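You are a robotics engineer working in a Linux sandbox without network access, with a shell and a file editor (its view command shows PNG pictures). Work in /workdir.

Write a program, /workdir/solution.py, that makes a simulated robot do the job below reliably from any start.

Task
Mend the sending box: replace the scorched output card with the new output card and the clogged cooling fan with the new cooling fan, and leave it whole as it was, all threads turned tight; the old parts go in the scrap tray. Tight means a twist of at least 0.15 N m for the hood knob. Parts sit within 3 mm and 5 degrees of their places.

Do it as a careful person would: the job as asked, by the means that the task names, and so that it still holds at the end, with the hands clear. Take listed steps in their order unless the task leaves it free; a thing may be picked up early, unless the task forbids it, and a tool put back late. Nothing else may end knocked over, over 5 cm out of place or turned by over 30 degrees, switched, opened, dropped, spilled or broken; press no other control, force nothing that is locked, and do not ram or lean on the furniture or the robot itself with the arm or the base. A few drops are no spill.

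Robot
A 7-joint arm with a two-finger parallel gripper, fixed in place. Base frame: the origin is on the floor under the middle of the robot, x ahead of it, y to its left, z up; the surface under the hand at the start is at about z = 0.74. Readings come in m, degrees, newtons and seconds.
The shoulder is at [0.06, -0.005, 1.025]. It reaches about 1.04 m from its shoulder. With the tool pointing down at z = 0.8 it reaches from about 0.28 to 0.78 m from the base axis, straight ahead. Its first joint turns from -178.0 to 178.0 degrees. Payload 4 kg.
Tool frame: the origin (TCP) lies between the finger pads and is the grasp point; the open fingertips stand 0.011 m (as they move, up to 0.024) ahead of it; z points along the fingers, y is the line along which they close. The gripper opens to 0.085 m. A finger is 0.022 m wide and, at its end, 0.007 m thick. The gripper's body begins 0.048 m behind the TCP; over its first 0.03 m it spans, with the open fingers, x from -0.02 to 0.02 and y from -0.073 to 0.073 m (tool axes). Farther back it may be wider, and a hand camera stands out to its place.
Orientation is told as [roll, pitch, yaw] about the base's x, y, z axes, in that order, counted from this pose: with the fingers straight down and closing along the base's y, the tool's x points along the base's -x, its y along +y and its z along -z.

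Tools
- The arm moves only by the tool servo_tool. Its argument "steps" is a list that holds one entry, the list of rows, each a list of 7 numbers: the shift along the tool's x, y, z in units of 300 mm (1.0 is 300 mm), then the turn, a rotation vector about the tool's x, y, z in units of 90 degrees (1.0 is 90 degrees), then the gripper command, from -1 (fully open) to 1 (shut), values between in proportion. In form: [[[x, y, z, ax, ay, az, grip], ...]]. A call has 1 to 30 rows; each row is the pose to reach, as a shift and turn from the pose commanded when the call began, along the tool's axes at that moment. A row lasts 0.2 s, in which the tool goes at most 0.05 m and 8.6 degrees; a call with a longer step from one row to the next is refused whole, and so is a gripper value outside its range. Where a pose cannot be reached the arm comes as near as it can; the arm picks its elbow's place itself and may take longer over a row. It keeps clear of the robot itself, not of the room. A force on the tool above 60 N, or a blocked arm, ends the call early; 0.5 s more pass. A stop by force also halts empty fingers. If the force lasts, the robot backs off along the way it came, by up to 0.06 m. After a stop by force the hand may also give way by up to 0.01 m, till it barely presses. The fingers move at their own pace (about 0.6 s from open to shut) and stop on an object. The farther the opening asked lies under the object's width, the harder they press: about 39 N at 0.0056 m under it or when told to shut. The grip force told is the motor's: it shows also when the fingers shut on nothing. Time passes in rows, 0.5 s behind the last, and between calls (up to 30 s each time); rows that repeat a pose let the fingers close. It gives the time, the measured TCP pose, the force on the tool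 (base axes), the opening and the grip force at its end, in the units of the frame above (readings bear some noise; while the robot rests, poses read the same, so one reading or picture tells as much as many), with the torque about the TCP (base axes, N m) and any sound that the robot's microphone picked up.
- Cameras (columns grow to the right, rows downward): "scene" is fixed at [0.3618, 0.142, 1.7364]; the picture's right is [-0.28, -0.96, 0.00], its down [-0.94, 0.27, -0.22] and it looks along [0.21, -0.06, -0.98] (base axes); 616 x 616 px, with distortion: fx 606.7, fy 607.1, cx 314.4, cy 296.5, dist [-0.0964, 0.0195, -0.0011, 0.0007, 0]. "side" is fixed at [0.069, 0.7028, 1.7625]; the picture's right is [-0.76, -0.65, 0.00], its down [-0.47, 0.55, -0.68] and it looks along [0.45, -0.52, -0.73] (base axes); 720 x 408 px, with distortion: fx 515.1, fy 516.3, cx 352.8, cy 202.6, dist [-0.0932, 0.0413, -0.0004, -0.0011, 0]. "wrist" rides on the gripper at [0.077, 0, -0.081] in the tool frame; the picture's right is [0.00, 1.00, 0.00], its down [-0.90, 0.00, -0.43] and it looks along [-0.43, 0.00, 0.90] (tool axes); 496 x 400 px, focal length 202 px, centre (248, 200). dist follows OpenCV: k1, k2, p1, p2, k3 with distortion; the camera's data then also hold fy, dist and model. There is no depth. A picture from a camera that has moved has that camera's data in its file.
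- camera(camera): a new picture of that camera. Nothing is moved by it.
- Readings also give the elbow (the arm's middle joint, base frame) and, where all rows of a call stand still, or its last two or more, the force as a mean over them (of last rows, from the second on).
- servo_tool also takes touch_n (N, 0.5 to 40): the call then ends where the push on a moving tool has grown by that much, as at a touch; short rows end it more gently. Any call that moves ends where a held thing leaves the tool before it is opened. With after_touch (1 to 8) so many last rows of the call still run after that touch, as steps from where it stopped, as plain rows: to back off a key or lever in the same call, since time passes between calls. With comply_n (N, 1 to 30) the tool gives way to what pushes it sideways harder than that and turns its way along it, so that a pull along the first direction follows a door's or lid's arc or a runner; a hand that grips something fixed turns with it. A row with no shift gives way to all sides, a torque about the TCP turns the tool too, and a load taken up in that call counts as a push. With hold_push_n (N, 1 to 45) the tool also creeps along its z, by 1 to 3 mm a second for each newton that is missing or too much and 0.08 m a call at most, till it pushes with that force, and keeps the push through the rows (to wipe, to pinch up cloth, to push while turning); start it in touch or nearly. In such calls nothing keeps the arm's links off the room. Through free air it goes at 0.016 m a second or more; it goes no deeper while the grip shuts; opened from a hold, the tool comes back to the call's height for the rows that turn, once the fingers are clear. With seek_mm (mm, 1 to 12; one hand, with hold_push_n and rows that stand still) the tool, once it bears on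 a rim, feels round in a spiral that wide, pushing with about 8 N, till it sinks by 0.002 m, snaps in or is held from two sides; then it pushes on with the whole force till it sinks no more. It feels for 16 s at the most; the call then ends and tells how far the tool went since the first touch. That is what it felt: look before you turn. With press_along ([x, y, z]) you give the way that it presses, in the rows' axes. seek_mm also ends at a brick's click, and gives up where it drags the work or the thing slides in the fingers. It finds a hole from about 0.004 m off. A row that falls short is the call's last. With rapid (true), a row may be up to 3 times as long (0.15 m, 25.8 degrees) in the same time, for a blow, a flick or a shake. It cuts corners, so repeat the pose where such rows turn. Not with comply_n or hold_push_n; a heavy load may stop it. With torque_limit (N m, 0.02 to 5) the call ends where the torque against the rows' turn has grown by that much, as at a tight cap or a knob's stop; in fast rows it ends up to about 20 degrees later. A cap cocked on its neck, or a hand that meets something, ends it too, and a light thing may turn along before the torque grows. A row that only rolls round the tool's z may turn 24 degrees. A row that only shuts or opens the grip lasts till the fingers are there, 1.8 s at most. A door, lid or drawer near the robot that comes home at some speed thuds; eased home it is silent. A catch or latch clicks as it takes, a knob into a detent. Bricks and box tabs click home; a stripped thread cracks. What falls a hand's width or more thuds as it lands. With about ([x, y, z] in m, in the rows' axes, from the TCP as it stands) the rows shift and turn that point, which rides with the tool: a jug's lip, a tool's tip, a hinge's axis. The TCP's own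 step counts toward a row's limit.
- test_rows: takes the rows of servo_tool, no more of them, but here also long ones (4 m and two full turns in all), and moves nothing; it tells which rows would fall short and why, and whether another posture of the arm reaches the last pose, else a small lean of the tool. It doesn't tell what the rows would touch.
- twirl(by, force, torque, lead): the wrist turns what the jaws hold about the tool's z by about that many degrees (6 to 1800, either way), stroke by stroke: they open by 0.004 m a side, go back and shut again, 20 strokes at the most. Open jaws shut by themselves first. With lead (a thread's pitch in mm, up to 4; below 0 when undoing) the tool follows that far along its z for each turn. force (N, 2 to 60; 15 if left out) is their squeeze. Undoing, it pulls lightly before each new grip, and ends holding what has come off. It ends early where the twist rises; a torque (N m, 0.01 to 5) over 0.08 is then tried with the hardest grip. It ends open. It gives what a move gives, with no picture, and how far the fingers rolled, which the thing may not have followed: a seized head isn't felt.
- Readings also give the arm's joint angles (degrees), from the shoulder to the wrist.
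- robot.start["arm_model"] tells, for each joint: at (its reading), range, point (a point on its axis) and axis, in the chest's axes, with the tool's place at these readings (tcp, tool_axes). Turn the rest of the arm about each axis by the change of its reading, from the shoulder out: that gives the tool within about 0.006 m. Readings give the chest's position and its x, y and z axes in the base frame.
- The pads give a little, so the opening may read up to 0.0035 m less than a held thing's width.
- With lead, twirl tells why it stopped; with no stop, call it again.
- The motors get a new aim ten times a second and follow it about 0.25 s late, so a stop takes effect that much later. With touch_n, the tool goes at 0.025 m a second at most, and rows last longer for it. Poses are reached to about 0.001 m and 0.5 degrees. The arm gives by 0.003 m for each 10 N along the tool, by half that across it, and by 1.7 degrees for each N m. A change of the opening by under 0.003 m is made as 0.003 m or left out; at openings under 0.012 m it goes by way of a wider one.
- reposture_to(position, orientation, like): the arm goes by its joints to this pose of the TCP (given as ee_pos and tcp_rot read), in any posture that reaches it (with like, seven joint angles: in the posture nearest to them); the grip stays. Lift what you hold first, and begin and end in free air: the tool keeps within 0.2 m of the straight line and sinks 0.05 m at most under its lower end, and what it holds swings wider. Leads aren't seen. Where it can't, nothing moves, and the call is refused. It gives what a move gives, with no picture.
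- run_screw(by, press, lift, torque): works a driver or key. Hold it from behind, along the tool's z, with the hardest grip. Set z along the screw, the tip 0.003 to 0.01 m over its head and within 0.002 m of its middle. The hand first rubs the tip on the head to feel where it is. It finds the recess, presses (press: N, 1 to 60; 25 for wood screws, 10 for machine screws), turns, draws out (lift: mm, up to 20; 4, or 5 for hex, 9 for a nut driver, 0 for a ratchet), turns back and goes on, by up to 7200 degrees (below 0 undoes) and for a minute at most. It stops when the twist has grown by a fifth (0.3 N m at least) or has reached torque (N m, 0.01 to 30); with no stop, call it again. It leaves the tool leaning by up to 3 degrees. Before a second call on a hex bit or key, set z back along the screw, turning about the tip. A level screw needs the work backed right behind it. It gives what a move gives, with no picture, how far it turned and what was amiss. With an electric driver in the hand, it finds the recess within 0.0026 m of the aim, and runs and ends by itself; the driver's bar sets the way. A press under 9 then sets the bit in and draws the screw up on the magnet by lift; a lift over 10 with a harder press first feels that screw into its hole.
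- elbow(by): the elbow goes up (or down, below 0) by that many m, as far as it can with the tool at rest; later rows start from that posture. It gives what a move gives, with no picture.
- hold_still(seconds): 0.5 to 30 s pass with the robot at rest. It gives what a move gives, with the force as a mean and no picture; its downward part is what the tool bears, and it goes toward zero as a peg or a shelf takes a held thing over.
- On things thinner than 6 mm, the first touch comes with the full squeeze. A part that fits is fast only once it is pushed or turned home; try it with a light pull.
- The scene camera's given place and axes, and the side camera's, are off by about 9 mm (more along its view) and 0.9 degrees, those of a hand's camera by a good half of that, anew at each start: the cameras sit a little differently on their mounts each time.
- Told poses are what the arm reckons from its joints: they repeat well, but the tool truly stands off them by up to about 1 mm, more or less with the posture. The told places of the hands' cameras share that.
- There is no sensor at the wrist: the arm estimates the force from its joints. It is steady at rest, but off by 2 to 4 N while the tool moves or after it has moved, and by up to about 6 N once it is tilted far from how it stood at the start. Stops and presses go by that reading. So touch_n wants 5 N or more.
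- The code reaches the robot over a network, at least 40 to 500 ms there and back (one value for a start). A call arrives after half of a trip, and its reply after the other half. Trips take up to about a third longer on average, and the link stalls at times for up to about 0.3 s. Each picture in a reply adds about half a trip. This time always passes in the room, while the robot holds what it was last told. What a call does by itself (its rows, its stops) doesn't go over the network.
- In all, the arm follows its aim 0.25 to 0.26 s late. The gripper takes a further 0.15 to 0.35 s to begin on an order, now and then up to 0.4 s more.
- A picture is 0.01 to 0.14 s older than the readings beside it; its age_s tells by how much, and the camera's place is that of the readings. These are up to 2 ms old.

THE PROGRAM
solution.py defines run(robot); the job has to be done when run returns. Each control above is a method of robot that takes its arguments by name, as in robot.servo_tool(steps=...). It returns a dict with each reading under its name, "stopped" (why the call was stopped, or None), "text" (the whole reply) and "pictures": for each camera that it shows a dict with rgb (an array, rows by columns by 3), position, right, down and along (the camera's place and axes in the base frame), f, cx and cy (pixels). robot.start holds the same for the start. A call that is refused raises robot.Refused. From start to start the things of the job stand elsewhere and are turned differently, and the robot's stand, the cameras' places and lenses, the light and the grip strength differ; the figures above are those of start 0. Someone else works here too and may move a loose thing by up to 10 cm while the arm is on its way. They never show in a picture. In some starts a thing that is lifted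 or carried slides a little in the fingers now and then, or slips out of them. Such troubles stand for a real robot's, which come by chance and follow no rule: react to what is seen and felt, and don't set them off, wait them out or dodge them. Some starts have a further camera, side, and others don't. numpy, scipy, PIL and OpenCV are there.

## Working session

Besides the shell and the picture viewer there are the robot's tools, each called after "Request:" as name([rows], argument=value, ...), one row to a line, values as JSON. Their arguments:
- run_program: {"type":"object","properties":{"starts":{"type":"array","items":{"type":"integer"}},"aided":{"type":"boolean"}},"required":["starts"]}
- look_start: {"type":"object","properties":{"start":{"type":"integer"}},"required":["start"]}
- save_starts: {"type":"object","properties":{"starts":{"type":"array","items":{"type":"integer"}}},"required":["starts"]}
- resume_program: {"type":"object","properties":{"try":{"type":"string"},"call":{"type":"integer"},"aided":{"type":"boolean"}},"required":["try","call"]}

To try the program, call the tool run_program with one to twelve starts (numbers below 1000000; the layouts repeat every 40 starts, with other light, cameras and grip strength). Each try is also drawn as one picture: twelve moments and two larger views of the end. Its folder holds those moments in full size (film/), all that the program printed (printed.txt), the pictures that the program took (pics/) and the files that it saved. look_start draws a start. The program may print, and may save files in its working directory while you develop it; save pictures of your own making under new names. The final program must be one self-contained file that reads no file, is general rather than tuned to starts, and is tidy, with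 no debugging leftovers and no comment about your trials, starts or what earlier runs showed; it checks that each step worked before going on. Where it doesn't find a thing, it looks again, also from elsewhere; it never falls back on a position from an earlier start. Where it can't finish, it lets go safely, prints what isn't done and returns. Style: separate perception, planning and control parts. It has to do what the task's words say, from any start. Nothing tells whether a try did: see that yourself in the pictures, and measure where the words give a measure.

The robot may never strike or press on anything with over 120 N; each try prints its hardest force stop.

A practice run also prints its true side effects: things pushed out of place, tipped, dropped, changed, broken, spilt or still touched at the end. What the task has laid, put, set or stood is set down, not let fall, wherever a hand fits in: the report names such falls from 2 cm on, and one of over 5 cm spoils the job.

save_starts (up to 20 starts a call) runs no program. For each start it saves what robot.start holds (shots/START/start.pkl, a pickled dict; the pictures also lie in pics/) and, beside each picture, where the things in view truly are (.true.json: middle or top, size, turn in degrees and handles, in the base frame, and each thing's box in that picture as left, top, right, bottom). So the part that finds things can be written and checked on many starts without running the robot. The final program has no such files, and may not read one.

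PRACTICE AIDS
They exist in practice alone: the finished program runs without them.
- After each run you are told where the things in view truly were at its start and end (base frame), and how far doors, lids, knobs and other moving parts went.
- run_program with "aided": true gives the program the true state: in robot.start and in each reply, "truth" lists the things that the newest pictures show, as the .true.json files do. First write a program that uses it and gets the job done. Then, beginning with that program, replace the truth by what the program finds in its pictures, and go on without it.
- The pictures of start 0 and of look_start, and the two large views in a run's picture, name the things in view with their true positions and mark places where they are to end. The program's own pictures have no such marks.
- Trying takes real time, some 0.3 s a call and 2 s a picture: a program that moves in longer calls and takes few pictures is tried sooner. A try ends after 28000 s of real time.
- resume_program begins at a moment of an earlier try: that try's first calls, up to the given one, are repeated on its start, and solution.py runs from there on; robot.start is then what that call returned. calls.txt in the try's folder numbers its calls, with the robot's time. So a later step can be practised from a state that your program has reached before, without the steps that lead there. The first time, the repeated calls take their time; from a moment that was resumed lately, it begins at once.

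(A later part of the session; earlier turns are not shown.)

```bash
cd /workdir && cat src/30_vision.py src/35_scene.py
```

```text
# ======================================================================
# Perception: pictures
# ======================================================================

COLOUR_STEPS = {"dark": vec(-1, -1, -1) / 3, "black": vec(-1, -1, -1) / 3, "blue": vec(-1, 0, 1),
                "unblue": vec(1, 0, -1), "inky": vec(-0.6, -0.4, 0.6), "yellow": vec(0.5, 0.5, -1),
                "green": vec(-1, 1.5, -0.5), "red": vec(1, -0.5, -0.5)}
LOOKALIKES = {"black": ("black", "unblue", "sooty"), "dim": ("black", "unblue", "sooty"),
              "inky": ("inky", "blue", "sooty", "black", "unblue"),
              "sooty": ("inky", "blue", "black", "unblue"), "blue": ("inky",), "yellow": ("yellow",), "red": ("red",)}


def lookalikes(solids, colour):
    """Those parts of the solids that could be taken for something of this colour."""
    return [([part for part in shape if part.colour in LOOKALIKES.get(colour, ())], pose) for shape, pose in solids]


def told_eye(data):
    """A camera's pose as its picture tells it."""
    return Pose(data["position"], Rotation.from_matrix(np.c_[data["right"], data["down"], data["along"]]).as_matrix())


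class Picture:
    """A camera's picture, with colours scaled so that the bench reads as grey 1.

    For the hand camera, the tool's pose, the camera's place on it and the jaws' opening are given.
    """

    def __init__(self, data, tool=None, mount=None, opening=None):
        self.tool, self.opening = tool, opening
        self.eye = told_eye(data) if tool is None else tool @ mount
        self.focal = vec(data["f"], data.get("fy", data["f"]))
        self.centre = vec(data["cx"], data["cy"]) - 0.5
        self.distortion = np.asarray(data.get("dist", np.zeros(5)), dtype=float)
        rgb = np.asarray(data["rgb"], dtype=np.float32)
        self.rgb = rgb / self._bench_grey(rgb)
        self.smooth = cv2.GaussianBlur(self.rgb, (0, 0), 0.7)
        self.size = np.array(rgb.shape[1::-1])

    @staticmethod
    def _bench_grey(rgb):
        pixels = rgb[::4, ::4].reshape(-1, 3) + 1
        level = pixels.mean(axis=1)
        pixels = pixels[level > 0.5 * np.percentile(level, 80)]
        tint = np.log(pixels / pixels.mean(axis=1, keepdims=True))
        usual, chosen = np.zeros(3), pixels
        for spread in (0.35, 0.2, 0.1):
            near = np.linalg.norm(tint - usual, axis=1) < spread
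            if near.sum() > 50:
                usual, chosen = np.median(tint[near], axis=0), pixels[near]
        return np.median(chosen, axis=0).astype(np.float32)

    def likeness(self, colour):
        """How well each pixel fits a colour, from 0 to 1."""
        red, green, blue = np.moveaxis(self.smooth, 2, 0)
        level = (red + green + blue) / 3
        bluish, yellowish, reddish, greenish = (
            excess / (level + 0.1) for excess in (blue - red, green - blue, red - green, green - np.maximum(red, blue)))
        recipes = {
            "blue": lambda: ramp(bluish, 0.2, 0.45),
            "unblue": lambda: ramp(bluish, 0.45, 0.2),
            "inky": lambda: ramp(greenish, 0.1, 0.0) * np.maximum(ramp(bluish, 0.2, 0.45),
                                                                  ramp(bluish, 0.06, 0.16) * ramp(level, 0.7, 0.5)),
            "yellow": lambda: ramp(yellowish, 0.25, 0.5) * ramp(greenish, 0.1, 0.0),
            "red": lambda: ramp(reddish, 0.3, 0.6),
            "green": lambda: ramp(greenish, 0.05, 0.15),
            "dark": lambda: ramp(level, 0.75, 0.4),
            "dim": lambda: ramp(level, 0.9, 0.7),
            "black": lambda: ramp(level, 0.7, 0.38) * ramp(np.max([bluish, reddish, 2 * greenish], axis=0), 0.45, 0.25),
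            "sooty": lambda: (np.maximum(ramp(level, 0.75, 0.5), ramp(np.abs(bluish), 0.25, 0.45))
                              * ramp(reddish, 0.75, 0.55) * ramp(greenish, 0.1, 0.0) * ramp(yellowish, 0.55, 0.4)),
            "dusty": lambda: (ramp(yellowish, 0.025, 0.09) * ramp(yellowish, 0.45, 0.3)
                              * ramp(reddish, 0.25, 0.15) * ramp(greenish, 0.08, 0.02)),
            "level": lambda: np.log(level + 0.1)}
        return recipes[colour]()

    def pixels(self, points):
        """Where points given in the camera's frame show."""
        flat = points[..., :2] / np.maximum(points[..., 2:], 1e-3)
        if self.distortion.any():
            k1, k2, p1, p2, k3 = self.distortion
            x, y = np.moveaxis(np.clip(flat, -1.2, 1.2), -1, 0)
            r2 = x * x + y * y
            radial = 1 + r2 * (k1 + r2 * (k2 + r2 * k3))
            flat = np.stack([x * radial + 2 * p1 * x * y + p2 * (r2 + 2 * x * x),
                             y * radial + p1 * (r2 + 2 * y * y) + 2 * p2 * x * y], axis=-1)
        return flat * self.focal + self.centre

    def project(self, points):
        return self.pixels(self.eye.to_local(points))

    def rays(self, pixels):
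        flat = (pixels - self.centre) / self.focal
        if self.distortion.any():
            flat = cv2.undistortPoints(flat[:, None], np.eye(3), self.distortion)[:, 0]
        return np.c_[flat, np.ones(len(flat))] @ self.eye.R.T

    def shows(self, points, covers=()):
        """Which points are in the picture and behind neither the hand nor the covers."""
        local = self.eye.to_local(points)
        pixels = self.pixels(local)
        seen = (local[:, 2] > 0.02) & np.all((pixels >= 3) & (pixels <= self.size - 4), axis=1)
        if self.tool is not None:
            covers = [*covers, (hand_shape(self.opening), self.tool)]
        for shape, pose in covers:
            eye, inside = pose.to_local(self.eye.p), pose.to_local(points)
            for part in shape:
                seen[seen] = ~part.hides(eye, inside[seen], 0.001)
        return seen

    def blanked(self, image, covers=()):
        """The image with NaN at its border and where the hand or the covers show."""
        columns, rows = np.meshgrid(*(np.arange(1.5, side, 4) for side in self.size))
        far = self.eye.p + 3.0 * self.rays(np.c_[columns.ravel(), rows.ravel()])
        seen = np.kron(self.shows(far, covers).reshape(rows.shape), np.ones((4, 4), dtype=bool))
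        image = np.where(seen[:image.shape[0], :image.shape[1]], image, np.nan).astype(np.float32)
        image[[0, -1]] = image[:, [0, -1]] = np.nan
        return image

    def lookup(self, image, points):
        """The image's values where points of the room show."""
        pixels = np.clip(np.rint(self.project(points)), 0, self.size - 1).astype(int)
        return image[pixels[..., 1], pixels[..., 0]]


def mean_of_known(values, axis=0, prior=1e-9):
    """Mean that skips NaN; prior counts as so many further values of 0."""
    return np.nansum(values, axis=axis) / (np.isfinite(values).sum(axis=axis) + prior)


# ======================================================================
# Perception: fitting a shape's outline to the edges in pictures
# ======================================================================

Fit = namedtuple("Fit", "x pose support count spread")


def outline_points(picture, shape, pose, covers=(), backdrops=()):
    """Visible points of a shape's outline: (points in its frame, pixels, inward normals, colours).

    Points in line with one of the backdrops, which are coloured like the shape, are left out.
    """
    eye = pose.to_local(picture.eye.p)
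    found = []
    for part in (part for part in shape if part.colour):
        ends = picture.project(pose.to_world(part.points))[part.ends]
        lengths = np.linalg.norm(ends[:, 1] - ends[:, 0], axis=1)
        counts = np.clip(lengths / 3, 1 if len(part.ends) > 12 else 2, 150).astype(int)
        points, edge = part.along_edges(counts * part.rim(eye) * (lengths > 0.5))
        placed = pose.to_world(points)
        pixels = picture.project(placed)
        inward = (ends[edge, 1] - ends[edge, 0])[:, ::-1] * (1, -1) / lengths[edge, None]
        inward *= np.sign(np.sum((picture.project(pose.to_world(part.centre)) - pixels) * inward, axis=1))[:, None]
        keep = picture.shows(placed, covers)
        if backdrops:
            keep &= picture.shows(picture.eye.p + 5 * (placed - picture.eye.p), backdrops)
        lifted = points + 0.0008 * (eye - points) / np.linalg.norm(eye - points, axis=1, keepdims=True)
        for other in shape:
            if other is not part:
                keep &= ~other.hides(eye, lifted, 0.0003)
        found.append((points[keep], pixels[keep], inward[keep], np.full(keep.sum(), part.colour)))
    return [np.concatenate(column) for column in zip(*found)]


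def edge_offsets(picture, pixels, normals, colours, reach):
    """For each outline pixel: how far inward its colour rises most steeply, and how steeply."""
    pitch = 0.5
    steps = np.arange(-reach - 1.5, reach + 1.5 + pitch / 2, pitch)
    line = pixels[:, None] + steps[None, :, None] * normals[:, None]
    along = normals[:, None, ::-1] * (0.8, -0.8)
    profiles = np.mean([cv2.remap(picture.rgb, (line + side * along).astype(np.float32), None, cv2.INTER_LINEAR,
                                  borderMode=cv2.BORDER_REPLICATE) for side in (-1, 0, 1)], axis=0)
    rises = ndimage.gaussian_filter1d(profiles, 0.7 / pitch, axis=1, order=1, mode="nearest") / pitch
    slope = np.linalg.norm(rises, axis=2)
    for colour in set(colours) & set(COLOUR_STEPS):
        slope[colours == colour] = rises[colours == colour] @ COLOUR_STEPS[colour]
    inner = steps[1:-1]
    peaks = (slope[:, 1:-1] >= slope[:, :-2]) & (slope[:, 1:-1] > slope[:, 2:]) & (np.abs(inner) <= reach)
    score = np.where(peaks, slope[:, 1:-1], 0.0) * np.exp(-0.5 * (inner / reach) ** 2)
    rows, best = np.arange(len(pixels)), score.argmax(axis=1)
    before, peak, after = (slope[rows, best + k] for k in range(3))
    offset = inner[best] + pitch * 0.5 * (before - after) / np.minimum(before - 2 * peak + after, -1e-9)
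    found = score[rows, best] > 0
    return np.where(found, offset, 0.0), np.where(found, peak, 0.0)


def fit_outline(pictures, shape, place, doubt, reaches, covers=(), backdrops=(), mount=None):
    """Fit parameters x so that the shape at place(x, picture) lies on the pictures' edges.

    doubt holds how far each parameter may well be from 0; reaches are the search widths in pixels
    of the successive rounds. With mount, mount(x) is the hand camera's place in the tool frame.
    The fit's support is the share of the outline that was found.
    """
    doubt = np.asarray(doubt, dtype=float)
    x, support, count, spread = np.zeros(len(doubt)), 0.0, 0, doubt

    def eye_of(x, picture):
        return picture.eye if mount is None else picture.tool @ mount(x)

    def misses(x):
        return np.concatenate([
            np.sum(picture.pixels(eye_of(x, picture).to_local(place(x, picture).to_world(points))) * normals, axis=1)
            - goal for picture, points, normals, goal in matches])

    for reach in reaches:
        matches, strengths = [], []
        for picture in pictures:
            picture.eye = eye_of(x, picture)
            points, pixels, normals, colours = outline_points(picture, shape, place(x, picture), covers, backdrops)
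            if len(points):
                offset, strength = edge_offsets(picture, pixels, normals, colours, reach)
                matches.append((picture, points, normals, np.sum(pixels * normals, axis=1) + offset))
                strengths += list(strength)
        count, support = len(strengths), 0.0
        if count < 8:
            break
        weights, scale, miss = ramp(np.array(strengths), 0.015, 0.06), max(0.5, reach / 4), misses(x)
        slopes = np.stack([(misses(x + 0.01 * axis) - miss) / 0.01 for axis in np.eye(len(x))], axis=1)
        step = np.zeros(len(x))
        for width in (4 * scale, 2 * scale, scale, scale, scale):
            trust = weights / (1 + ((miss + slopes @ step) / width) ** 2) ** 2 / scale ** 2
            normal = slopes.T @ (slopes * trust[:, None]) + np.diag(doubt ** -2.0)
            step = -np.linalg.solve(normal, slopes.T @ (trust * miss) + x / doubt ** 2)
        x = x + step
        support = float(np.mean((np.abs(miss + slopes @ step) < 1.0) & (weights > 0.2)))
        spread = np.sqrt(np.diag(np.linalg.inv(normal)))
    return Fit(x, place(x, pictures[-1]), support, count, spread)


def fit_pose(pictures, shape, pose, doubt, reaches, covers=(), backdrops=()):
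    """Refine the pose of a thing at rest; doubt is in mm and degrees, along the base's axes."""
    return fit_outline(pictures, shape, lambda x, _: pose.nudged(x), doubt, reaches, covers, backdrops)


# ======================================================================
# Perception: searching for things
# ======================================================================

# A thing as seen: its pose, the shape that shows of it, how free its pose is (as doubts for a fit),
# how well its colours match, and the share of its outline that was found.
Sighting = namedtuple("Sighting", "pose shape doubt score support")
RESTING, TUMBLED = (5, 5, 0.6, 0.05, 0.05, 6), (4, 4, 4, 8, 8, 8)


class Evidence:
    """What a set of pictures says about a shape being at this or that place."""

    def __init__(self, pictures, shape, others=()):
        self.pictures, self.shape, self.others = pictures, shape, others
        self.parts = [part for part in shape if part.colour]
        self.blank_parts = [part for part in shape if part is CARD_TAB]
        self.maps = [{colour: np.dstack([picture.blanked(picture.likeness(colour), lookalikes(others, colour)),
                                         np.log(picture.smooth + 0.1)])
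                      for colour in {part.colour for part in self.parts}} for picture in pictures]

    def _votes(self, places, smooth):
        """Each picture's map of the main colour at the places, after smooth(map, the part's size in pixels)."""
        part, votes = self.parts[0], []
        for picture, maps in zip(self.pictures, self.maps):
            size = part.half.max() * picture.focal[0] / np.median(np.linalg.norm(places - picture.eye.p, axis=1))
            likeness = maps[part.colour][..., 0]
            votes.append(picture.lookup(smooth(np.nan_to_num(likeness), size) + 0 * likeness, places))
        return np.array(votes)

    def promising(self, places, axes):
        """Those of the places near which the pictures show the shape's main colour."""
        def widen(image, size):
            return cv2.dilate(image, np.ones((2 * int(0.4 * size) + 3,) * 2, np.uint8))
        if not len(places):
            return places
        return places[mean_of_known(self._votes(places + axes @ self.parts[0].centre, widen)) > 0.4]

    def blobs(self, places, count):
        """The places, well apart, where the pictures agree best on a patch of the main colour."""
        def stand_out(image, size):
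            return cv2.GaussianBlur(image, (0, 0), 0.35 * size) - 0.8 * cv2.blur(image, (int(4 * size) + 1,) * 2)
        merit, found = mean_of_known(self._votes(places, stand_out), prior=1.0), []
        while len(found) < count and merit.max() > 0.08:
            found.append(places[merit.argmax()])
            merit[np.linalg.norm(places - found[-1], axis=1) < 1.2 * self.parts[0].half.max()] = 0.0
        return found

    @staticmethod
    def _step(inside, outside):
        """How well pairs of map values fit an outline: the colour ends there, or changes its tone."""
        contrast = ramp(np.linalg.norm(inside[..., 1:] - outside[..., 1:], axis=-1), 0.1, 0.5)
        return inside[..., 0] - outside[..., 0] * (1 - 0.7 * inside[..., 0] * contrast)

    def score(self, places, axes, margin, covers=()):
        """For each pose: how well the colours just inside the outline differ from those outside."""
        axes = np.broadcast_to(axes, (len(places), 3, 3))
        scores, sizes = [], []
        for part in self.parts:
            lengths = np.linalg.norm(np.diff(part.points[part.ends], axis=1)[:, 0], axis=1)
            counts = np.maximum(np.rint(2.5 * lengths / part.half.max()), 1).astype(int)
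            points, edge = part.along_edges(counts)
            inner, outer = part.grown(points, -margin), part.grown(points, margin)
            lengths = (lengths / counts)[edge]
            for other in self.blank_parts:
                lengths = lengths * (other.distance(inner) > 0.001)
            inner, outer = (places[:, None] + ring @ axes.transpose(0, 2, 1) for ring in (inner, outer))
            gained, counted, whole = 0.0, 0.0, 0.0
            for picture, maps in zip(self.pictures, self.maps):
                eyes = ((picture.eye.p - places)[:, None] @ axes)[:, 0]
                breadth = np.abs(eyes) @ (part.half.prod() / part.half) / np.linalg.norm(eyes, axis=1) / part.half.max()
                weights = part.rim(eyes)[:, edge] * lengths * np.clip(breadth / margin - 0.7, 0.1, 1.0)[:, None]
                step = self._step(picture.lookup(maps[part.colour], inner), picture.lookup(maps[part.colour], outer))
                if covers:
                    hidden = ~picture.shows(inner.reshape(-1, 3), covers).reshape(step.shape)
                    weights, step = weights * (1 - 0.75 * hidden), step * ~hidden
                gained += np.nansum(weights * step, axis=1)
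                counted += np.sum(weights * np.isfinite(step), axis=1)
                whole += weights.sum(axis=1)
            scores.append(gained / np.maximum(counted, whole * min(0.8, 1.2 / len(self.pictures)) + 1e-9))
            sizes.append(np.sqrt(part.half.prod() / part.half.min()))
        return np.average(scores, axis=0, weights=sizes)

    def best(self, places, attitudes, margin, count):
        """The best-scoring poses that lie well apart."""
        ranked = []
        for axes in attitudes if len(places) else ():
            scores = np.concatenate([self.score(batch, axes, margin)
                                     for batch in np.array_split(places, len(places) // 2000 + 1)])
            ranked += [(scores[i], Pose(places[i], axes)) for i in np.argsort(-scores)[:12]]
        chosen = []
        for score, pose in sorted(ranked, key=lambda entry: -entry[0]):
            if all(pose.gap(other)[0] > 4 * margin or pose.gap(other)[1] > 40 for other in chosen):
                chosen.append(pose)
                if len(chosen) == count:
                    break
        return chosen

    def evolve(self, centre, top, floor, margin, random):
        """The best pose near a centre and above the floor, bred from random ones whose top points about that way."""
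        size, corners = self.parts[0].half.max(), corners_of(self.shape, Pose())
        turns = Rotation.random(5000, random)
        turns = turns[turns.apply(UP) @ top > 0.6]
        places = centre - turns.apply(self.parts[0].centre) + random.normal(0, 0.2 * size, (len(turns), 3))
        for spread in (1.0, 0.8, 0.6, 0.45, 0.3, 0.2, 0.12, 0.0):
            axes = turns.as_matrix()
            places[:, 2] = np.maximum(places[:, 2], floor - (axes[:, 2] @ corners.T).min(axis=1))
            ranking = np.argsort(-self.score(places, axes, margin))[:int(8 + 50 * spread)]
            parents = np.resize(ranking, 400)
            noise = random.normal(0, spread, (len(parents), 6)) * (np.arange(len(parents)) >= len(ranking))[:, None]
            places = places[parents] + 0.14 * size * noise[:, :3]
            turns = Rotation.from_rotvec(15 * noise[:, 3:], degrees=True) * turns[parents]
        return Pose(places[0], turns[0].as_matrix())

    def sighting(self, pose, doubt, margin):
        """Refine a rough pose and rate the result."""
        pixel = min(np.linalg.norm(pose.p - picture.eye.p) / picture.focal[0] for picture in self.pictures)
        reach = float(np.clip(1.2 * margin / pixel, 3, 14))
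        fit = fit_pose(self.pictures, self.shape, pose, doubt, (reach, reach / 2 + 1, 2, 2), self.others,
                       lookalikes(self.others, self.parts[0].colour))
        score = float(self.score(fit.pose.p[None], fit.pose.R, margin, self.others)[0])
        return Sighting(fit.pose, self.shape, doubt, score, fit.support)


def merit(sighting):
    """How good a sighting is; one that needs a tumbled thing has to be clearly better."""
    return -1.0 if sighting is None else sighting.score + sighting.support - 0.06 * (sighting.doubt is TUMBLED)


def likeliest(sightings):
    return max(sightings, key=merit, default=None)


def believable(sighting, lenience=0.0):
    return merit(sighting) > 1.0 - lenience and min(sighting.score, sighting.support) > 0.28


def leads(sightings, count):
    """The poses of the best sightings that lie well apart and are worth a closer look."""
    poses = []
    for sighting in sorted(sightings, key=merit, reverse=True):
        if merit(sighting) > 0.6 and all(sighting.pose.gap(pose)[0] > 0.035 for pose in poses):
            poses.append(sighting.pose)
    return poses[:count]


def search(kind, pictures, supports, others=(), rests=None, doubt=RESTING, guesses=()):
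    """Sightings of a thing that rests on one of the support points or near a guess."""
    sightings = []
    for rest in rests or kind.rests:
        evidence = Evidence(pictures, rest.shape, others)
        places = evidence.promising(supports + UP * rest.height, rest.axes)
        step = np.degrees(1.6 * kind.grain / evidence.parts[0].half.max())
        attitudes = [about_z(yaw) @ rest.axes for yaw in np.arange(0, rest.period, step)]
        poses = [*guesses, *evidence.best(places, attitudes, kind.grain, 3)]
        sightings += [evidence.sighting(pose, doubt, kind.grain) for pose in poses]
    return sightings


def search_tumbled(kind, pictures, places, floor, others=(), guesses=()):
    """Sightings of a thing in any attitude at one of the places or near a guess."""
    evidence, random = Evidence(pictures, kind.shape, others), np.random.default_rng(0)
    poses = [evidence.evolve(centre, top, floor, kind.grain, random)
             for centre in evidence.blobs(places, 4) for top in (*np.eye(3), *-np.eye(3))]
    return [evidence.sighting(pose, TUMBLED, kind.grain) for pose in [*guesses, *poses]]


# ======================================================================
# Perception: questions about the scene
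# ======================================================================

def calibrate(pictures, box):
    """The hand camera's true place on its mount and the closed box's fit, from views all round it."""
    fit = fit_outline(pictures, CLOSED_SHAPE, lambda x, _: box.nudged([*x[:3], 0, 0, x[3]]),
                      (10, 10, 3, 3, 6, 6, 6, 1, 1, 1), (28, 18, 12, 7, 4, 2, 2),
                      mount=lambda x: CAMERA_MOUNT.nudged(x[4:]))
    mount = CAMERA_MOUNT.nudged(fit.x[4:])
    for picture in pictures:
        picture.eye = picture.tool @ mount
    return mount, fit


def colour_share(pictures, colour, points, covers=()):
    """How much of a colour shows at these points, over all pictures; NaN if they are hidden."""
    values = np.concatenate([picture.lookup(picture.likeness(colour), points)[picture.shows(points, covers)]
                             for picture in pictures])
    return float(values.mean()) if len(values) else np.nan


def card_blueness(pictures, pose):
    """How much of a standing card's board, below and beside the tab, is still blue."""
    board = vec(*[(0, y, z) for y in np.linspace(-0.02, 0.02, 9) for z in (-0.008, -0.004, 0.0)])
    return colour_share(pictures, "blue", pose.to_world(board), [([CARD_TAB], pose)])


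def plain_bench(pictures, points):
    """For each point of the bench's level: how surely some picture shows bare bench there."""
    plain = []
    for picture in pictures:
        odd = np.max([picture.likeness(colour) for colour in ("blue", "yellow", "red")], axis=0)
        odd = np.maximum(odd, ramp(picture.rgb.mean(axis=2), 0.45, 0.3))
        plain.append(np.nan_to_num(picture.lookup(picture.blanked(1 - odd), points), nan=0.0))
    return np.max(plain, axis=0)


def bench_edge(pictures, centre, directions):
    """The bench's edge that lies in about one of these directions: (outward normal, offset) or None."""
    images = [picture.blanked(picture.likeness("level")) for picture in pictures]
    out, along = np.meshgrid(np.arange(0.12, 0.5, 0.004), np.linspace(-0.25, 0.25, 40), indexing="ij")
    strongest, edge = 0.08, None
    for direction in directions:
        normal = toward(direction)
        points = centre + out[..., None] * normal + along[..., None] * toward(direction + 90)
        levels = np.concatenate([picture.lookup(image, points) for picture, image in zip(pictures, images)], axis=1)
        for distance, steps in zip(out[1:-1, 0], levels[2:] - levels[:-2]):
            steps = steps[np.isfinite(steps)]
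            if len(steps) > 25 and abs(np.median(steps)) > strongest:
                strongest, edge = abs(np.median(steps)), (normal, normal @ centre + distance)
    return edge


def shape_in_hand(kind, held):
    """The shape to look for in the hand. A card held by its tab shows end on; the fan's top may glare."""
    if kind is NEW_CARD and abs(held.R[1, 0]) > 0.7:
        return CARD_END_ON, about_z(0 if held.R[0, 1] > 0 else 180)
    return FAN_IN_HAND if kind is NEW_FAN else kind.shape, UPRIGHT


def pose_in_hand(kind, picture, held, others, widely):
    """Refit a held thing's pose in the tool frame, widely if it may have slid or pivoted far."""
    shape, flip = shape_in_hand(kind, held)
    held = Pose(held.p, held.R @ flip)

    def refit(start, doubt, reaches):
        fit = fit_outline([picture], shape, lambda x, _: picture.tool @ start.nudged(x), doubt, reaches, others,
                          lookalikes(others, shape[0].colour))
        return fit._replace(pose=start.nudged(fit.x))

    def rating(fit):
        pose = picture.tool @ fit.pose
        return (fit.support * min(fit.count / 20, 1) + evidence.score(pose.p[None], pose.R, 0.002)[0]
                - 0.003 * fit.pose.gap(held)[1] - 10 * fit.pose.gap(held)[0])

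    if kind is KNOB:    # one view of a round thing tells only how far it sits off the fingers' middle
        return refit(held, (3, 0.2, 0.1, 0.1, 0.1, 0.1), (8, 4, 2, 2))
    fits = [refit(held, (1.0, 0.3, 0.7, 0.3, 1.5, 0.3), (3, 2, 2))]
    if widely:
        evidence = Evidence([picture], shape, others)
        slides = disc(np.zeros(3), 0.012, 0.0015)[:, [0, 2, 1]]
        attitudes = [picture.tool.R @ turn([0, pivot, 0]) @ held.R for pivot in range(-36, 37, 4)]
        starts = evidence.best(picture.tool.to_world(held.p + slides), attitudes, 0.002, 3)
        fits += [refit(start, (3, 0.3, 3, 0.3, 6, 0.3), (6, 4, 2, 2))
                 for start in [held] + [picture.tool.inverse() @ pose for pose in starts]]
    best = max(fits, key=rating) if widely else fits[0]
    return best._replace(pose=Pose(best.pose.p, best.pose.R @ flip))


def knob_the_right_way(pictures, pose):
    """The knob's pose, or its pose end for end, so that the threaded hole is in its foot."""
    def hole(side):
        """How much darker the middle of a face is than the rest; a little if no picture shows that face."""
        middle = pose.to_world(disc(UP * side * 0.008, 0.003, 0.001))
        ring = pose.to_world([UP * side * 0.008 + 0.008 * toward(angle) for angle in range(0, 360, 45)])
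        levels = [(picture, picture.likeness("level")) for picture in pictures
                  if side * unit(pose.to_local(picture.eye.p))[2] > 0.25 and colour_share([picture], "yellow", ring) > 0.8]
        return np.median([np.median(picture.lookup(level, ring)) - picture.lookup(level, middle).min()
                          for picture, level in levels] or 0.12)
    return pose @ Pose(R=turn([180, 0, 0])) if hole(1) > hole(-1) else pose
```

```bash
cd /workdir && cat src/40_planning.py src/50_control.py
```

```text
# ======================================================================
# Planning
# ======================================================================

class Reach:
    """What the arm can reach, reckoned with its elbow up."""

    def __init__(self, start):
        model = start["arm_model"]
        shoulder, elbow, wrist, tcp = (vec(*p) for p in (*model["point"][1:6:2], model["tcp"]))
        self.shoulder = vec(*start["chest position"]) + shoulder
        self.upper, self.fore = np.linalg.norm(elbow - shoulder), np.linalg.norm(wrist - elbow)
        self.hand = np.linalg.norm(tcp - wrist)
        self.shortest, self.longest = 0.26, self.upper + self.fore - 0.012

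    def bearing(self, point):
        return heading(point - self.shoulder)

    def _to_wrist(self, tool):
        return tool.ahead(-self.hand).p - self.shoulder

    def wrist_angles(self, tool):
        """How far the wrist bends, and how far its last joint is from the middle of its range."""
        line = self._to_wrist(tool)
        span = min(np.linalg.norm(line), self.longest)
        along = (span ** 2 + self.upper ** 2 - self.fore ** 2) / (2 * span)
        upward = unit(UP - unit(line) * unit(line)[2])
        forearm = unit(line) * (span - along) - upward * np.sqrt(max(self.upper ** 2 - along ** 2, 0.0))
        return (angle_between(forearm, tool.R[:, 2]),
                angle_between(np.cross(tool.R[:, 2], forearm), tool.R[:, 1]))

    def allows(self, tool):
        bend, roll = self.wrist_angles(tool)
        return self.shortest <= np.linalg.norm(self._to_wrist(tool)) <= self.longest and 12 < bend < 112 and roll < 150

    def nearest(self, tool):
        """The pose itself, or shifted level toward or from the shoulder until it is in reach."""
        line = self._to_wrist(tool)
        out = np.hypot(*line[:2])
        limits = np.sqrt(np.maximum(vec(self.shortest, self.longest) ** 2 - line[2] ** 2, 0.01))
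        return tool.shifted((np.clip(out, *limits) - out) * unit(line * (1, 1, 0)))

    def glide(self, start, goal, step, roll=0.0):
        """Poses from start to goal, turning the way that keeps the last joint (now at roll) in range."""
        (yaw, lean), (goal_yaw, goal_lean) = yaw_and_lean(start), yaw_and_lean(goal)
        swing = wrap(goal_yaw - yaw)
        if abs(swing) > 10 or start.gap(goal)[0] > 0.05:
            middle = self.bearing(start.p) + 180
            goal_middle = middle + wrap(self.bearing(goal.p) + 180 - middle)
            swing = goal_middle + wrap(goal_yaw - goal_middle) - (middle + roll + wrap(yaw - middle - roll))
        dip = ramp(abs(swing), 60, 120)     # a long swing is made with the fingers nearly straight down
        tipping = np.linalg.norm(goal_lean - lean) + dip * np.pi * np.linalg.norm([lean, goal_lean], axis=1).max()
        count = int(np.ceil(max(1, start.gap(goal)[0] / step, (abs(swing) + tipping) / 8)))
        return [hand_pose(start.p + (goal.p - start.p) * t, yaw + swing * t,
                          (lean + (goal_lean - lean) * t) * (1 - dip * np.sin(np.pi * t)))
                for t in np.arange(1, count + 1) / count]


class Bench:
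    """The work bench and what is believed to stand on it."""

    LEAFLET_GAP, LEAFLET_SLOPE, LOOSE_HEIGHT = 0.175, 0.5, 0.084

    def __init__(self):
        self.level = BENCH_LEVEL
        self.box, self.hood, self.knob = Thing("box", BOX), Thing("hood", HOOD), Thing("hood knob", KNOB)
        self.new_card, self.old_card = Thing("new card", NEW_CARD), Thing("scorched card", OLD_CARD)
        self.new_fan, self.old_fan = Thing("new fan", NEW_FAN), Thing("clogged fan", OLD_FAN)
        self.sound_card, self.holder = Thing("sound card", NEW_CARD), Thing("spares holder", HOLDER)
        self.tray, self.puller = Thing("scrap tray", TRAY), Thing("module puller", PULLER)
        self.things = [value for value in vars(self).values() if isinstance(value, Thing)]
        self.seats = {}
        self.front = None       # frame at the box as first seen, x pointing away from the robot
        self.edges = []
        self.blocked = []       # places that looked free and were not

    def under(self, pose):
        """The upright pose on the bench under a pose."""
        return standing(pose.p, pose.yaw).at_height(self.level)

    def place_box(self, pose):
        self.box.pose = pose
        for thing, seat in self.seats.items():
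            thing.pose = pose @ seat

    def seat(self, thing, seat):
        self.seats[thing] = seat
        thing.pose = self.box.pose @ seat

    def lose(self, thing, near):
        self.seats.pop(thing, None)
        thing.pose, thing.last = None, near

    def in_tray(self, points):
        return np.all(np.abs(self.tray.pose.to_local(points)) < (0.075, 0.055, 0.04), axis=-1)

    def ground(self, centre, radius, step, margin=0.0):
        """Points round a centre on which something could rest: the bench's top and the tray's floor."""
        points = disc(centre * (1, 1, 0) + UP * self.level, radius, step)
        if self.tray.pose is not None:
            points[self.in_tray(points), 2] += TRAY_FLOOR
        return points[self.on_bench(points, margin)]

    def stands_free(self, thing):
        """Whether a thing stands upright on the bench with room round it."""
        corners = corners_of(thing.kind.shape, thing.pose)
        return (thing.pose.tilt < 3 and corners[:, 2].min() < self.level + 0.003
                and self.on_bench(corners).all() and self.room(corners, [thing]) > 0.03)

    def solids(self, but=()):
        return [(thing.kind.shape, thing.pose) for thing in self.things if thing.pose is not None and thing not in but]

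    def on_bench(self, points, margin=0.0):
        """Which points lie inside the bench's edges and in front of the leaflet."""
        inside = self.front.to_local(points)[:, 0] < self.LEAFLET_GAP + 0.03 - margin
        for normal, offset in self.edges:
            inside &= points @ normal < offset - margin
        return inside

    def _leaflet_room(self, points, things):
        """Distance to the slanted plane, behind the box and these things, that the hand stays in front of."""
        behind = [self.front.to_local(thing.pose.p)[0] + 0.025 for thing in things if thing.pose is not None]
        local = self.front.to_local(points)
        room = max([self.LEAFLET_GAP, *behind]) + self.LEAFLET_SLOPE * local[:, 2] - local[:, 0]
        return room.min() / np.hypot(1, self.LEAFLET_SLOPE)

    def room(self, points, but=()):
        """The least distance from the points to anything on the bench."""
        least = 1.0 if self.front is None else self._leaflet_room(points, but)
        points = points[points[:, 2] < self.level + 0.13]
        for shape, pose in self.solids(but):
            local = pose.to_local(points)
            local = local[np.abs(local).max(axis=1) < 0.16]
            if len(local):
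                least = min(least, *(part.distance(local).min() for part in shape))
        return least

    def clear_of_all(self, points):
        """Whether the points are over all loose things and well off all that is known."""
        return points[:, 2].min() > self.level + self.LOOSE_HEIGHT and self.room(points) > 0.016


def raised_clear(bench, reach, tool, points):
    """The tool's pose, raised until the points (tool frame) are clear of everything."""
    while tool.p[2] < 1.1 and not bench.clear_of_all(tool.to_world(points)):
        tool = reach.nearest(tool.raised(0.01))
    return tool


def plan_route(bench, reach, start, goal, points, step, roll):
    """Poses that lead up, across and down again, with the points (tool frame) clear of everything."""
    for height in np.arange(min(start.p[2], goal.p[2]), 1.1, 0.01):
        first, last = (reach.nearest(pose.at_height(max(height, pose.p[2]))) for pose in (start, goal))
        if all(bench.clear_of_all(pose.to_world(points)) for pose in [first, *reach.glide(first, last, 0.008, roll)[::-1]]):
            break
    across = reach.glide(first, last, step, roll)
    rise = reach.glide(start, start.at_height(first.p[2]), 0.02) if first.p[2] > start.p[2] + 1e-4 else []
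    sink = reach.glide(goal.at_height(last.p[2]), goal, 0.02) if last.p[2] > goal.p[2] + 1e-4 else []
    legs = [[reach.nearest(pose) for pose in leg] for leg in (rise, across, sink) if leg]
    return [pose for leg in legs for pose in leg + leg[-1:]]


ALL_ROUND = (-125, -45, 45, 125)


def view_poses(reach, point, swings=(-50, 50), height=0.10, aside=0.0):
    """Tool poses from which the hand camera looks at a point from several sides; from aside it looks aslant."""
    yaws = reach.bearing(point) + 180 + np.asarray(swings)
    return [reach.nearest(hand_pose(point + UP * height - aside * toward(yaw), yaw)) for yaw in yaws]


def close_views(reach, kind, pose, height):
    """Two tool poses from which the hand camera sees a thing's broad side, with a good base between."""
    centre, thinnest = pose.p, pose.R[:, np.argmin(kind.shape[0].half)]
    swings = np.arange(-135, 136, 15)
    views = view_poses(reach, centre, swings, height)
    lines = [unit((view @ CAMERA_MOUNT).p - centre) for view in views]
    worth = [min(abs(line @ thinnest), 0.4) - 0.0005 * abs(swing) for line, swing in zip(lines, swings)]
    pairs = [(worth[i] + worth[j] + 0.6 * np.linalg.norm(lines[i] - lines[j]), i, j)
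             for i, j in itertools.combinations(range(len(views)), 2) if swings[j] - swings[i] <= 120]
    return [views[i] for i in max(pairs)[1:]]


# A grip: its dislike, the tool's pose in the thing's frame, the thing's width there, and the
# opening that the jaws come with.
Grip = namedtuple("Grip", "dislike tool width opening")
# How to take a thing: the dislike, its pose (of those that look alike), and the grip.
Move = namedtuple("Move", "dislike pose grip")
APPROACH = 0.045
STEEPEST_LEAN = 62


def usual_grips(holds):
    for hold in holds:
        for side, lean, depth in itertools.product((-90, 90), hold.leans, hold.depths):
            tool = hand_pose((0, 0, hold.pivot), hold.across + side, lean_toward(hold.across + 90, lean))
            yield Grip(hold.cost + 2 * (hold.depths[0] - depth), tool.ahead(depth / 1000 - fingertip_lead(hold.width)),
                       hold.width, hold.width + 2 * hold.room)


def makeshift_grips(shape, pose):
    """Grips from above on any two opposite faces of a thing at this pose, down to a pinch on a corner."""
    size, normals = shape[0].half.max(), shape[0].normals
    skin = np.vstack([part.skin(size / 30) for part in shape])
    for closing in normals[normals @ (1.0, 0.01, 1e-4) > 0]:
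        steepest = unit(np.cross(closing, np.cross(-pose.R[2], closing)))
        if abs(closing @ pose.R[2]) > 0.85:
            continue
        for lean, aside in itertools.product(range(-50, 51, 10), (0.0, -0.4, 0.4, -0.8, 0.8, -1.1, 1.1)):
            fingers = turn(lean * closing) @ steepest
            axes = np.c_[np.cross(closing, fingers), closing, fingers]
            lane = skin @ axes
            lane = lane[np.abs(lane[:, 0] - aside * size) < 0.010]
            for depth in (0.018, 0.013, 0.010, 0.008, 0.006, 0.005, 0.004, 0.003) if len(lane) else ():
                tip = lane[:, 2].min() + depth
                pinched = lane[lane[:, 2] < tip]
                width, middle = np.ptp(pinched[:, 1]), (pinched[:, 1].max() + pinched[:, 1].min()) / 2
                touched = pinched[np.abs(pinched[:, 1] - middle) > width / 2 - 0.0012]
                bite, span = tip - touched[:, 2].min(), np.ptp(touched[:, 0])
                if width > 0.07 or bite < 0.002 or bite * span < 2e-5:
                    continue
                tool = Pose(axes @ (aside * size, middle, tip - fingertip_lead(width)), axes)
                for (room, cramped), turned in itertools.product(((0.007, 0), (0.003, 25)), HALF_TURNS):
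                    yield Grip(0.002 / (bite * span) + 15 * abs(aside) + cramped, tool @ Pose(R=turned),
                               width, max(width + 2 * room, 0.012))


def easy_poses(reach, poses):
    """Those of the (dislike, tool pose, ...) entries that are in reach, with the dislike of their awkwardness added."""
    for cost, tool, *rest in poses:
        lean = angle_between(tool.R[:, 2], -UP)
        if lean < STEEPEST_LEAN and reach.allows(tool) and reach.allows(tool.raised(0.025)):
            yield (cost + lean / 2 + 0.02 * reach.wrist_angles(tool)[1], tool, *rest)


def hand_fits(bench, thing, tool, grip, margin=0.002):
    """Whether the hand can come to this pose and close or open there."""
    for opening, back in ((grip.width, 0.0), (grip.opening, 0.0), (grip.opening, 0.02), (grip.opening, APPROACH)):
        points = tool.ahead(-back).to_world(hand_points(round(1000 * opening)))
        if points[:, 2].min() < bench.level + 0.0005 or bench.room(points, [thing]) < margin:
            return False
    return True


def plan_set_down(bench, reach, thing, grip, goals):
    """The best of the goals, each a (dislike, pose), for a thing in this grip; None if none will do."""
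    options = easy_poses(reach, [(cost, goal @ grip.tool, goal) for cost, goal in goals])
    return next(((cost, goal) for cost, tool, goal in sorted(options, key=lambda option: option[0])
                 if hand_fits(bench, thing, tool, grip)), None)


def plan_move(bench, reach, thing, pose, goals, firmly=False):
    """The best way to grip a thing at this pose and take it to one of the goals; None if there is none."""
    poses = [pose @ Pose(R=symmetry) for symmetry in thing.kind.turns]
    grips = usual_grips(hold for hold in thing.kind.holds if hold.firm or not firmly)
    picks = easy_poses(reach, [(grip.dislike, alike @ grip.tool, alike, grip) for grip in grips for alike in poses])
    set_down = functools.lru_cache(maxsize=None)(lambda grip: plan_set_down(bench, reach, thing, grip, goals))
    least, best = min(cost for cost, _ in goals), None
    for cost, tool, alike, grip in sorted(picks, key=lambda pick: pick[0]):
        if best and cost + least >= best.dislike:
            break
        ending = hand_fits(bench, thing, tool, grip) and set_down(grip)
        if ending and (best is None or cost + ending[0] < best.dislike):
            best = Move(cost + ending[0], alike, grip)
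    return best


def plan_rescue(bench, reach, thing):
    """The best way to get hold of a thing at all; None if there is none."""
    grips = makeshift_grips(thing.kind.shape, thing.pose)
    picks = sorted(easy_poses(reach, [(grip.dislike, thing.pose @ grip.tool, grip) for grip in grips]),
                   key=lambda pick: pick[0])
    return next((Move(cost, thing.pose, grip) for margin in (0.002, 0.0) for cost, tool, grip in picks
                 if hand_fits(bench, thing, tool, grip, margin)), None)


def rate_stations(bench, reach, thing, stations, goals, firmly):
    """The stations, with the dislike of going on from each to one of the goals added."""
    onward = [plan_move(bench, reach, thing, pose, goals, firmly) for _, pose in stations]
    return [(cost + (move.dislike if move else 300), pose) for (cost, pose), move in zip(stations, onward)]


def free_spots(bench, reach, thing, pictures, wish):
    """Points of bare bench with room for a thing, each with its dislike, the best first."""
    large = thing is bench.hood
    half = thing.kind.shape[0].half[:2] + 0.004 if large else np.full(2, thing.kind.shape[0].half.max() + 0.004)
    foot = vec(*[(x, y, 0) for x in np.linspace(-half[0], half[0], 9) for y in np.linspace(-half[1], half[1], 9)])
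    spots = disc(wish, 0.3, 0.0125)
    spots = spots[np.abs(np.linalg.norm((spots - reach.shoulder)[:, :2], axis=1) - 0.495) < 0.165]
    points = (spots[:, None] + foot @ bench.front.R.T).reshape(-1, 3)
    unfit = 600 * (1 - plain_bench(pictures, points)) + 2000 * ~bench.on_bench(points, 0.0 if large else 0.04)
    cost = 300 * np.linalg.norm(spots - wish, axis=1) + unfit.reshape(len(spots), -1).mean(axis=1)
    for place in bench.blocked:
        cost += 1000 * (np.linalg.norm((spots - place)[:, :2], axis=1) < half.max())
    for other in bench.things:
        if other.pose is not None and other is not thing:
            local = other.pose.to_local(points * (1, 1, 0) + UP * other.pose.p[2])
            gap = np.min([part.distance(local * (1, 1, 0) + UP * part.centre[2]) for part in other.kind.shape], axis=0)
            gap = gap.reshape(len(spots), -1).min(axis=1)
            wanted = 0.014 if large and other is bench.tray else 0.045
            cost += 60 * ramp(gap, wanted, 0.008) + 1000 * (gap < 0.008)
    return [(cost[i], spots[i]) for i in np.argsort(cost)[:4] if cost[i] < 400]


def lays_on(thing, spots, yaws):
    """Goals for a thing to be set down on one of the spots, each a (dislike, point)."""
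    goals = []
    for (cost, spot), (dislike, axes), yaw in itertools.product(spots, thing.kind.lays, yaws):
        pose = Pose(spot, about_z(yaw) @ axes)
        goals.append((cost + dislike, pose.raised(spot[2] - corners_of(thing.kind.shape, pose)[:, 2].min())))
    return goals


def tray_places(bench, thing):
    """Goals in the scrap tray, away from its walls and from what lies in it."""
    others = [other.pose.p for other in bench.things if other not in (thing, bench.tray) and other.pose is not None]
    spots = bench.tray.pose.to_world([(x, 0, TRAY_FLOOR) for x in (-0.038, 0.0, 0.038)])
    crowding = [sum(100 * ramp(np.linalg.norm((spot - other)[:2]), 0.075, 0.03) for other in others) for spot in spots]
    return lays_on(thing, list(zip(crowding + vec(0, 30, 0), spots)), bench.tray.pose.yaw + np.arange(0, 360, 90))


# ======================================================================
# Control
# ======================================================================

class Arm:
    """Moves the tool by poses in the base frame and watches over what it holds."""

    GIVE = 0.0003       # m that the arm yields for each N along the tool

    def __init__(self, robot):
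        self.robot = robot
        self.mount = CAMERA_MOUNT
        self.opening = robot.start["width"]
        self.holding = None     # width of the held thing
        self._read(robot.start)
        self._forget_aim()
        self._camera_bias = told_eye(robot.start["pictures"]["wrist"]).p - (self.pose @ CAMERA_MOUNT).p

    def _read(self, reply):
        self.reply = reply
        self.pose = Pose(reply["ee_pos"],
                         Rotation.from_euler("xyz", reply["tcp_rot"], degrees=True).as_matrix() @ FINGERS_DOWN)
        self.force = vec(*reply["ft_force"])
        self.stopped = reply["stopped"] or ""
        if self.holding and ("left the tool" in self.stopped or reply["width"] < self.holding - 0.0055):
            self.holding = None
            self._forget_aim()
            raise Dropped("the held thing slipped out of the fingers")

    def _forget_aim(self):
        """Rows count from the commanded pose, which is not told: start to estimate it anew."""
        self.aim, self._readings = self.pose, 0

    def _refine_aim(self):
        self._readings += 1
        gain = max(1 / self._readings, 0.12)
        self.aim = Pose(self.aim.p + gain * (self.pose.p - self.aim.p),
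                        turn(gain * rotvec(self.pose.R @ self.aim.R.T)) @ self.aim.R)

    @property
    def roll(self):
        return self.reply["joint angles"][6]

    def heard(self, sound):
        return any(line.startswith("heard") and sound in line for line in self.reply["text"].splitlines())

    def follow(self, poses, **options):
        """Go through the poses, one a row. Returns False if the robot stopped on the way."""
        grip = float(np.clip(1 - 2 * self.opening / FULL_OPENING, -1, 1))
        while poses:
            steps = [self.aim.inverse() @ pose for pose in poses[:30]]
            steps = steps[:1] + list(itertools.takewhile(lambda step: np.linalg.norm(rotvec(step.R)) < 165, steps[1:]))
            rows = [[*map(float, step.p / 0.3), *map(float, rotvec(step.R) / 90), grip] for step in steps]
            start, self.aim, poses = self.aim, poses[len(rows) - 1], poses[len(rows):]
            self._read(self.robot.servo_tool(steps=[rows], **options))
            if self.stopped:
                line = unit(self.aim.p - start.p)
                self.aim = self.aim.shifted(line * (line @ (self.pose.p - self.aim.p)))
                if "touch_n" not in options or self.aim.gap(self.pose)[0] > 0.003:
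                    self._forget_aim()
                return False
        return True

    def travel(self, poses):
        """Go through poses in free air and come to rest at the last."""
        goal = poses[-1]
        for _ in range(2):
            if not self.follow([*poses, goal]):
                raise Trouble("the arm was stopped: " + self.stopped)
            distance, angle = self.pose.gap(goal)
            if distance < 0.004 and angle < 2:
                return self._refine_aim()
            self._forget_aim()
            if np.linalg.norm(self.force) > 10 or distance > 0.02:
                break
            poses = self.line_to(goal, 0.004)
        raise Trouble("the arm fell short of its goal")

    def line_to(self, goal, step):
        start = self.aim
        distance, angle = start.gap(goal)
        count = int(np.ceil(max(1, distance / step, angle / 4)))
        swing = rotvec(goal.R @ start.R.T)
        return [Pose(start.p + (goal.p - start.p) * t, turn(swing * t) @ start.R) for t in np.arange(1, count + 1) / count]

    def move(self, goal, step=0.01):
        self.travel(self.line_to(goal, step))

    def feel(self, goal, step=0.002, force=6):
        """Move straight toward the goal until something is touched. Returns whether it was."""
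        return not self.follow(self.line_to(goal, step), touch_n=force)

    def seek(self, push):
        """Press down and feel round in a spiral until the held thing finds its hole."""
        self.follow([self.aim] * 2, hold_push_n=push, seek_mm=5, press_along=[*map(float, self.aim.R.T @ -UP)])
        self._forget_aim()

    def press(self, force, sound):
        """Press down step by step until just past the sound, or until the force is reached; then ease off."""
        heard = False
        for _ in range(15):
            last = heard
            self.follow([self.aim.raised(-0.003 if last else -0.002)] * 2)
            heard = heard or self.heard(sound)
            if last or self.force[2] > force:
                break
        self.follow([self.aim.raised(min(self.GIVE * max(self.force[2] - 4, 0), 0.015))] * 2)
        return heard

    def reposture(self, position, bearing):
        """Go by the joints to a place in free air, with the elbow over the arm and the wrist mid-range."""
        try:
            self._read(self.robot.reposture_to(position=[*map(float, position)], orientation=[0, 0, wrap(bearing + 180)],
                                               like=[bearing, 20, 0, 85, 0, 75, 0]))
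        except self.robot.Refused as reason:
            print(f"The arm keeps its posture: {reason}")
        self._forget_aim()

    def set_opening(self, opening):
        self.opening, self.holding = opening, None
        self.follow([self.aim] * 2)

    def close_on(self, width):
        """Shut the fingers. Returns whether they stopped on something of that width."""
        self.set_opening(0.0)
        if max(width - 0.004, 0.0008) < self.reply["width"] < width + 0.003:
            self.holding = width
        return self.holding is not None

    def twirl(self, **options):
        self.holding = None
        self._read(self.robot.twirl(**options))
        self._forget_aim()
        self.opening = 0.0 if self.reply["grip_force"] > 5 else self.reply["width"]

    def look(self, camera="wrist"):
        data = self.robot.camera(camera=camera)["pictures"][camera]
        if camera != "wrist":
            return Picture(data)
        tool = told_eye(data).shifted(-self._camera_bias) @ CAMERA_MOUNT.inverse()
        return Picture(data, tool, self.mount, self.reply["width"])
```

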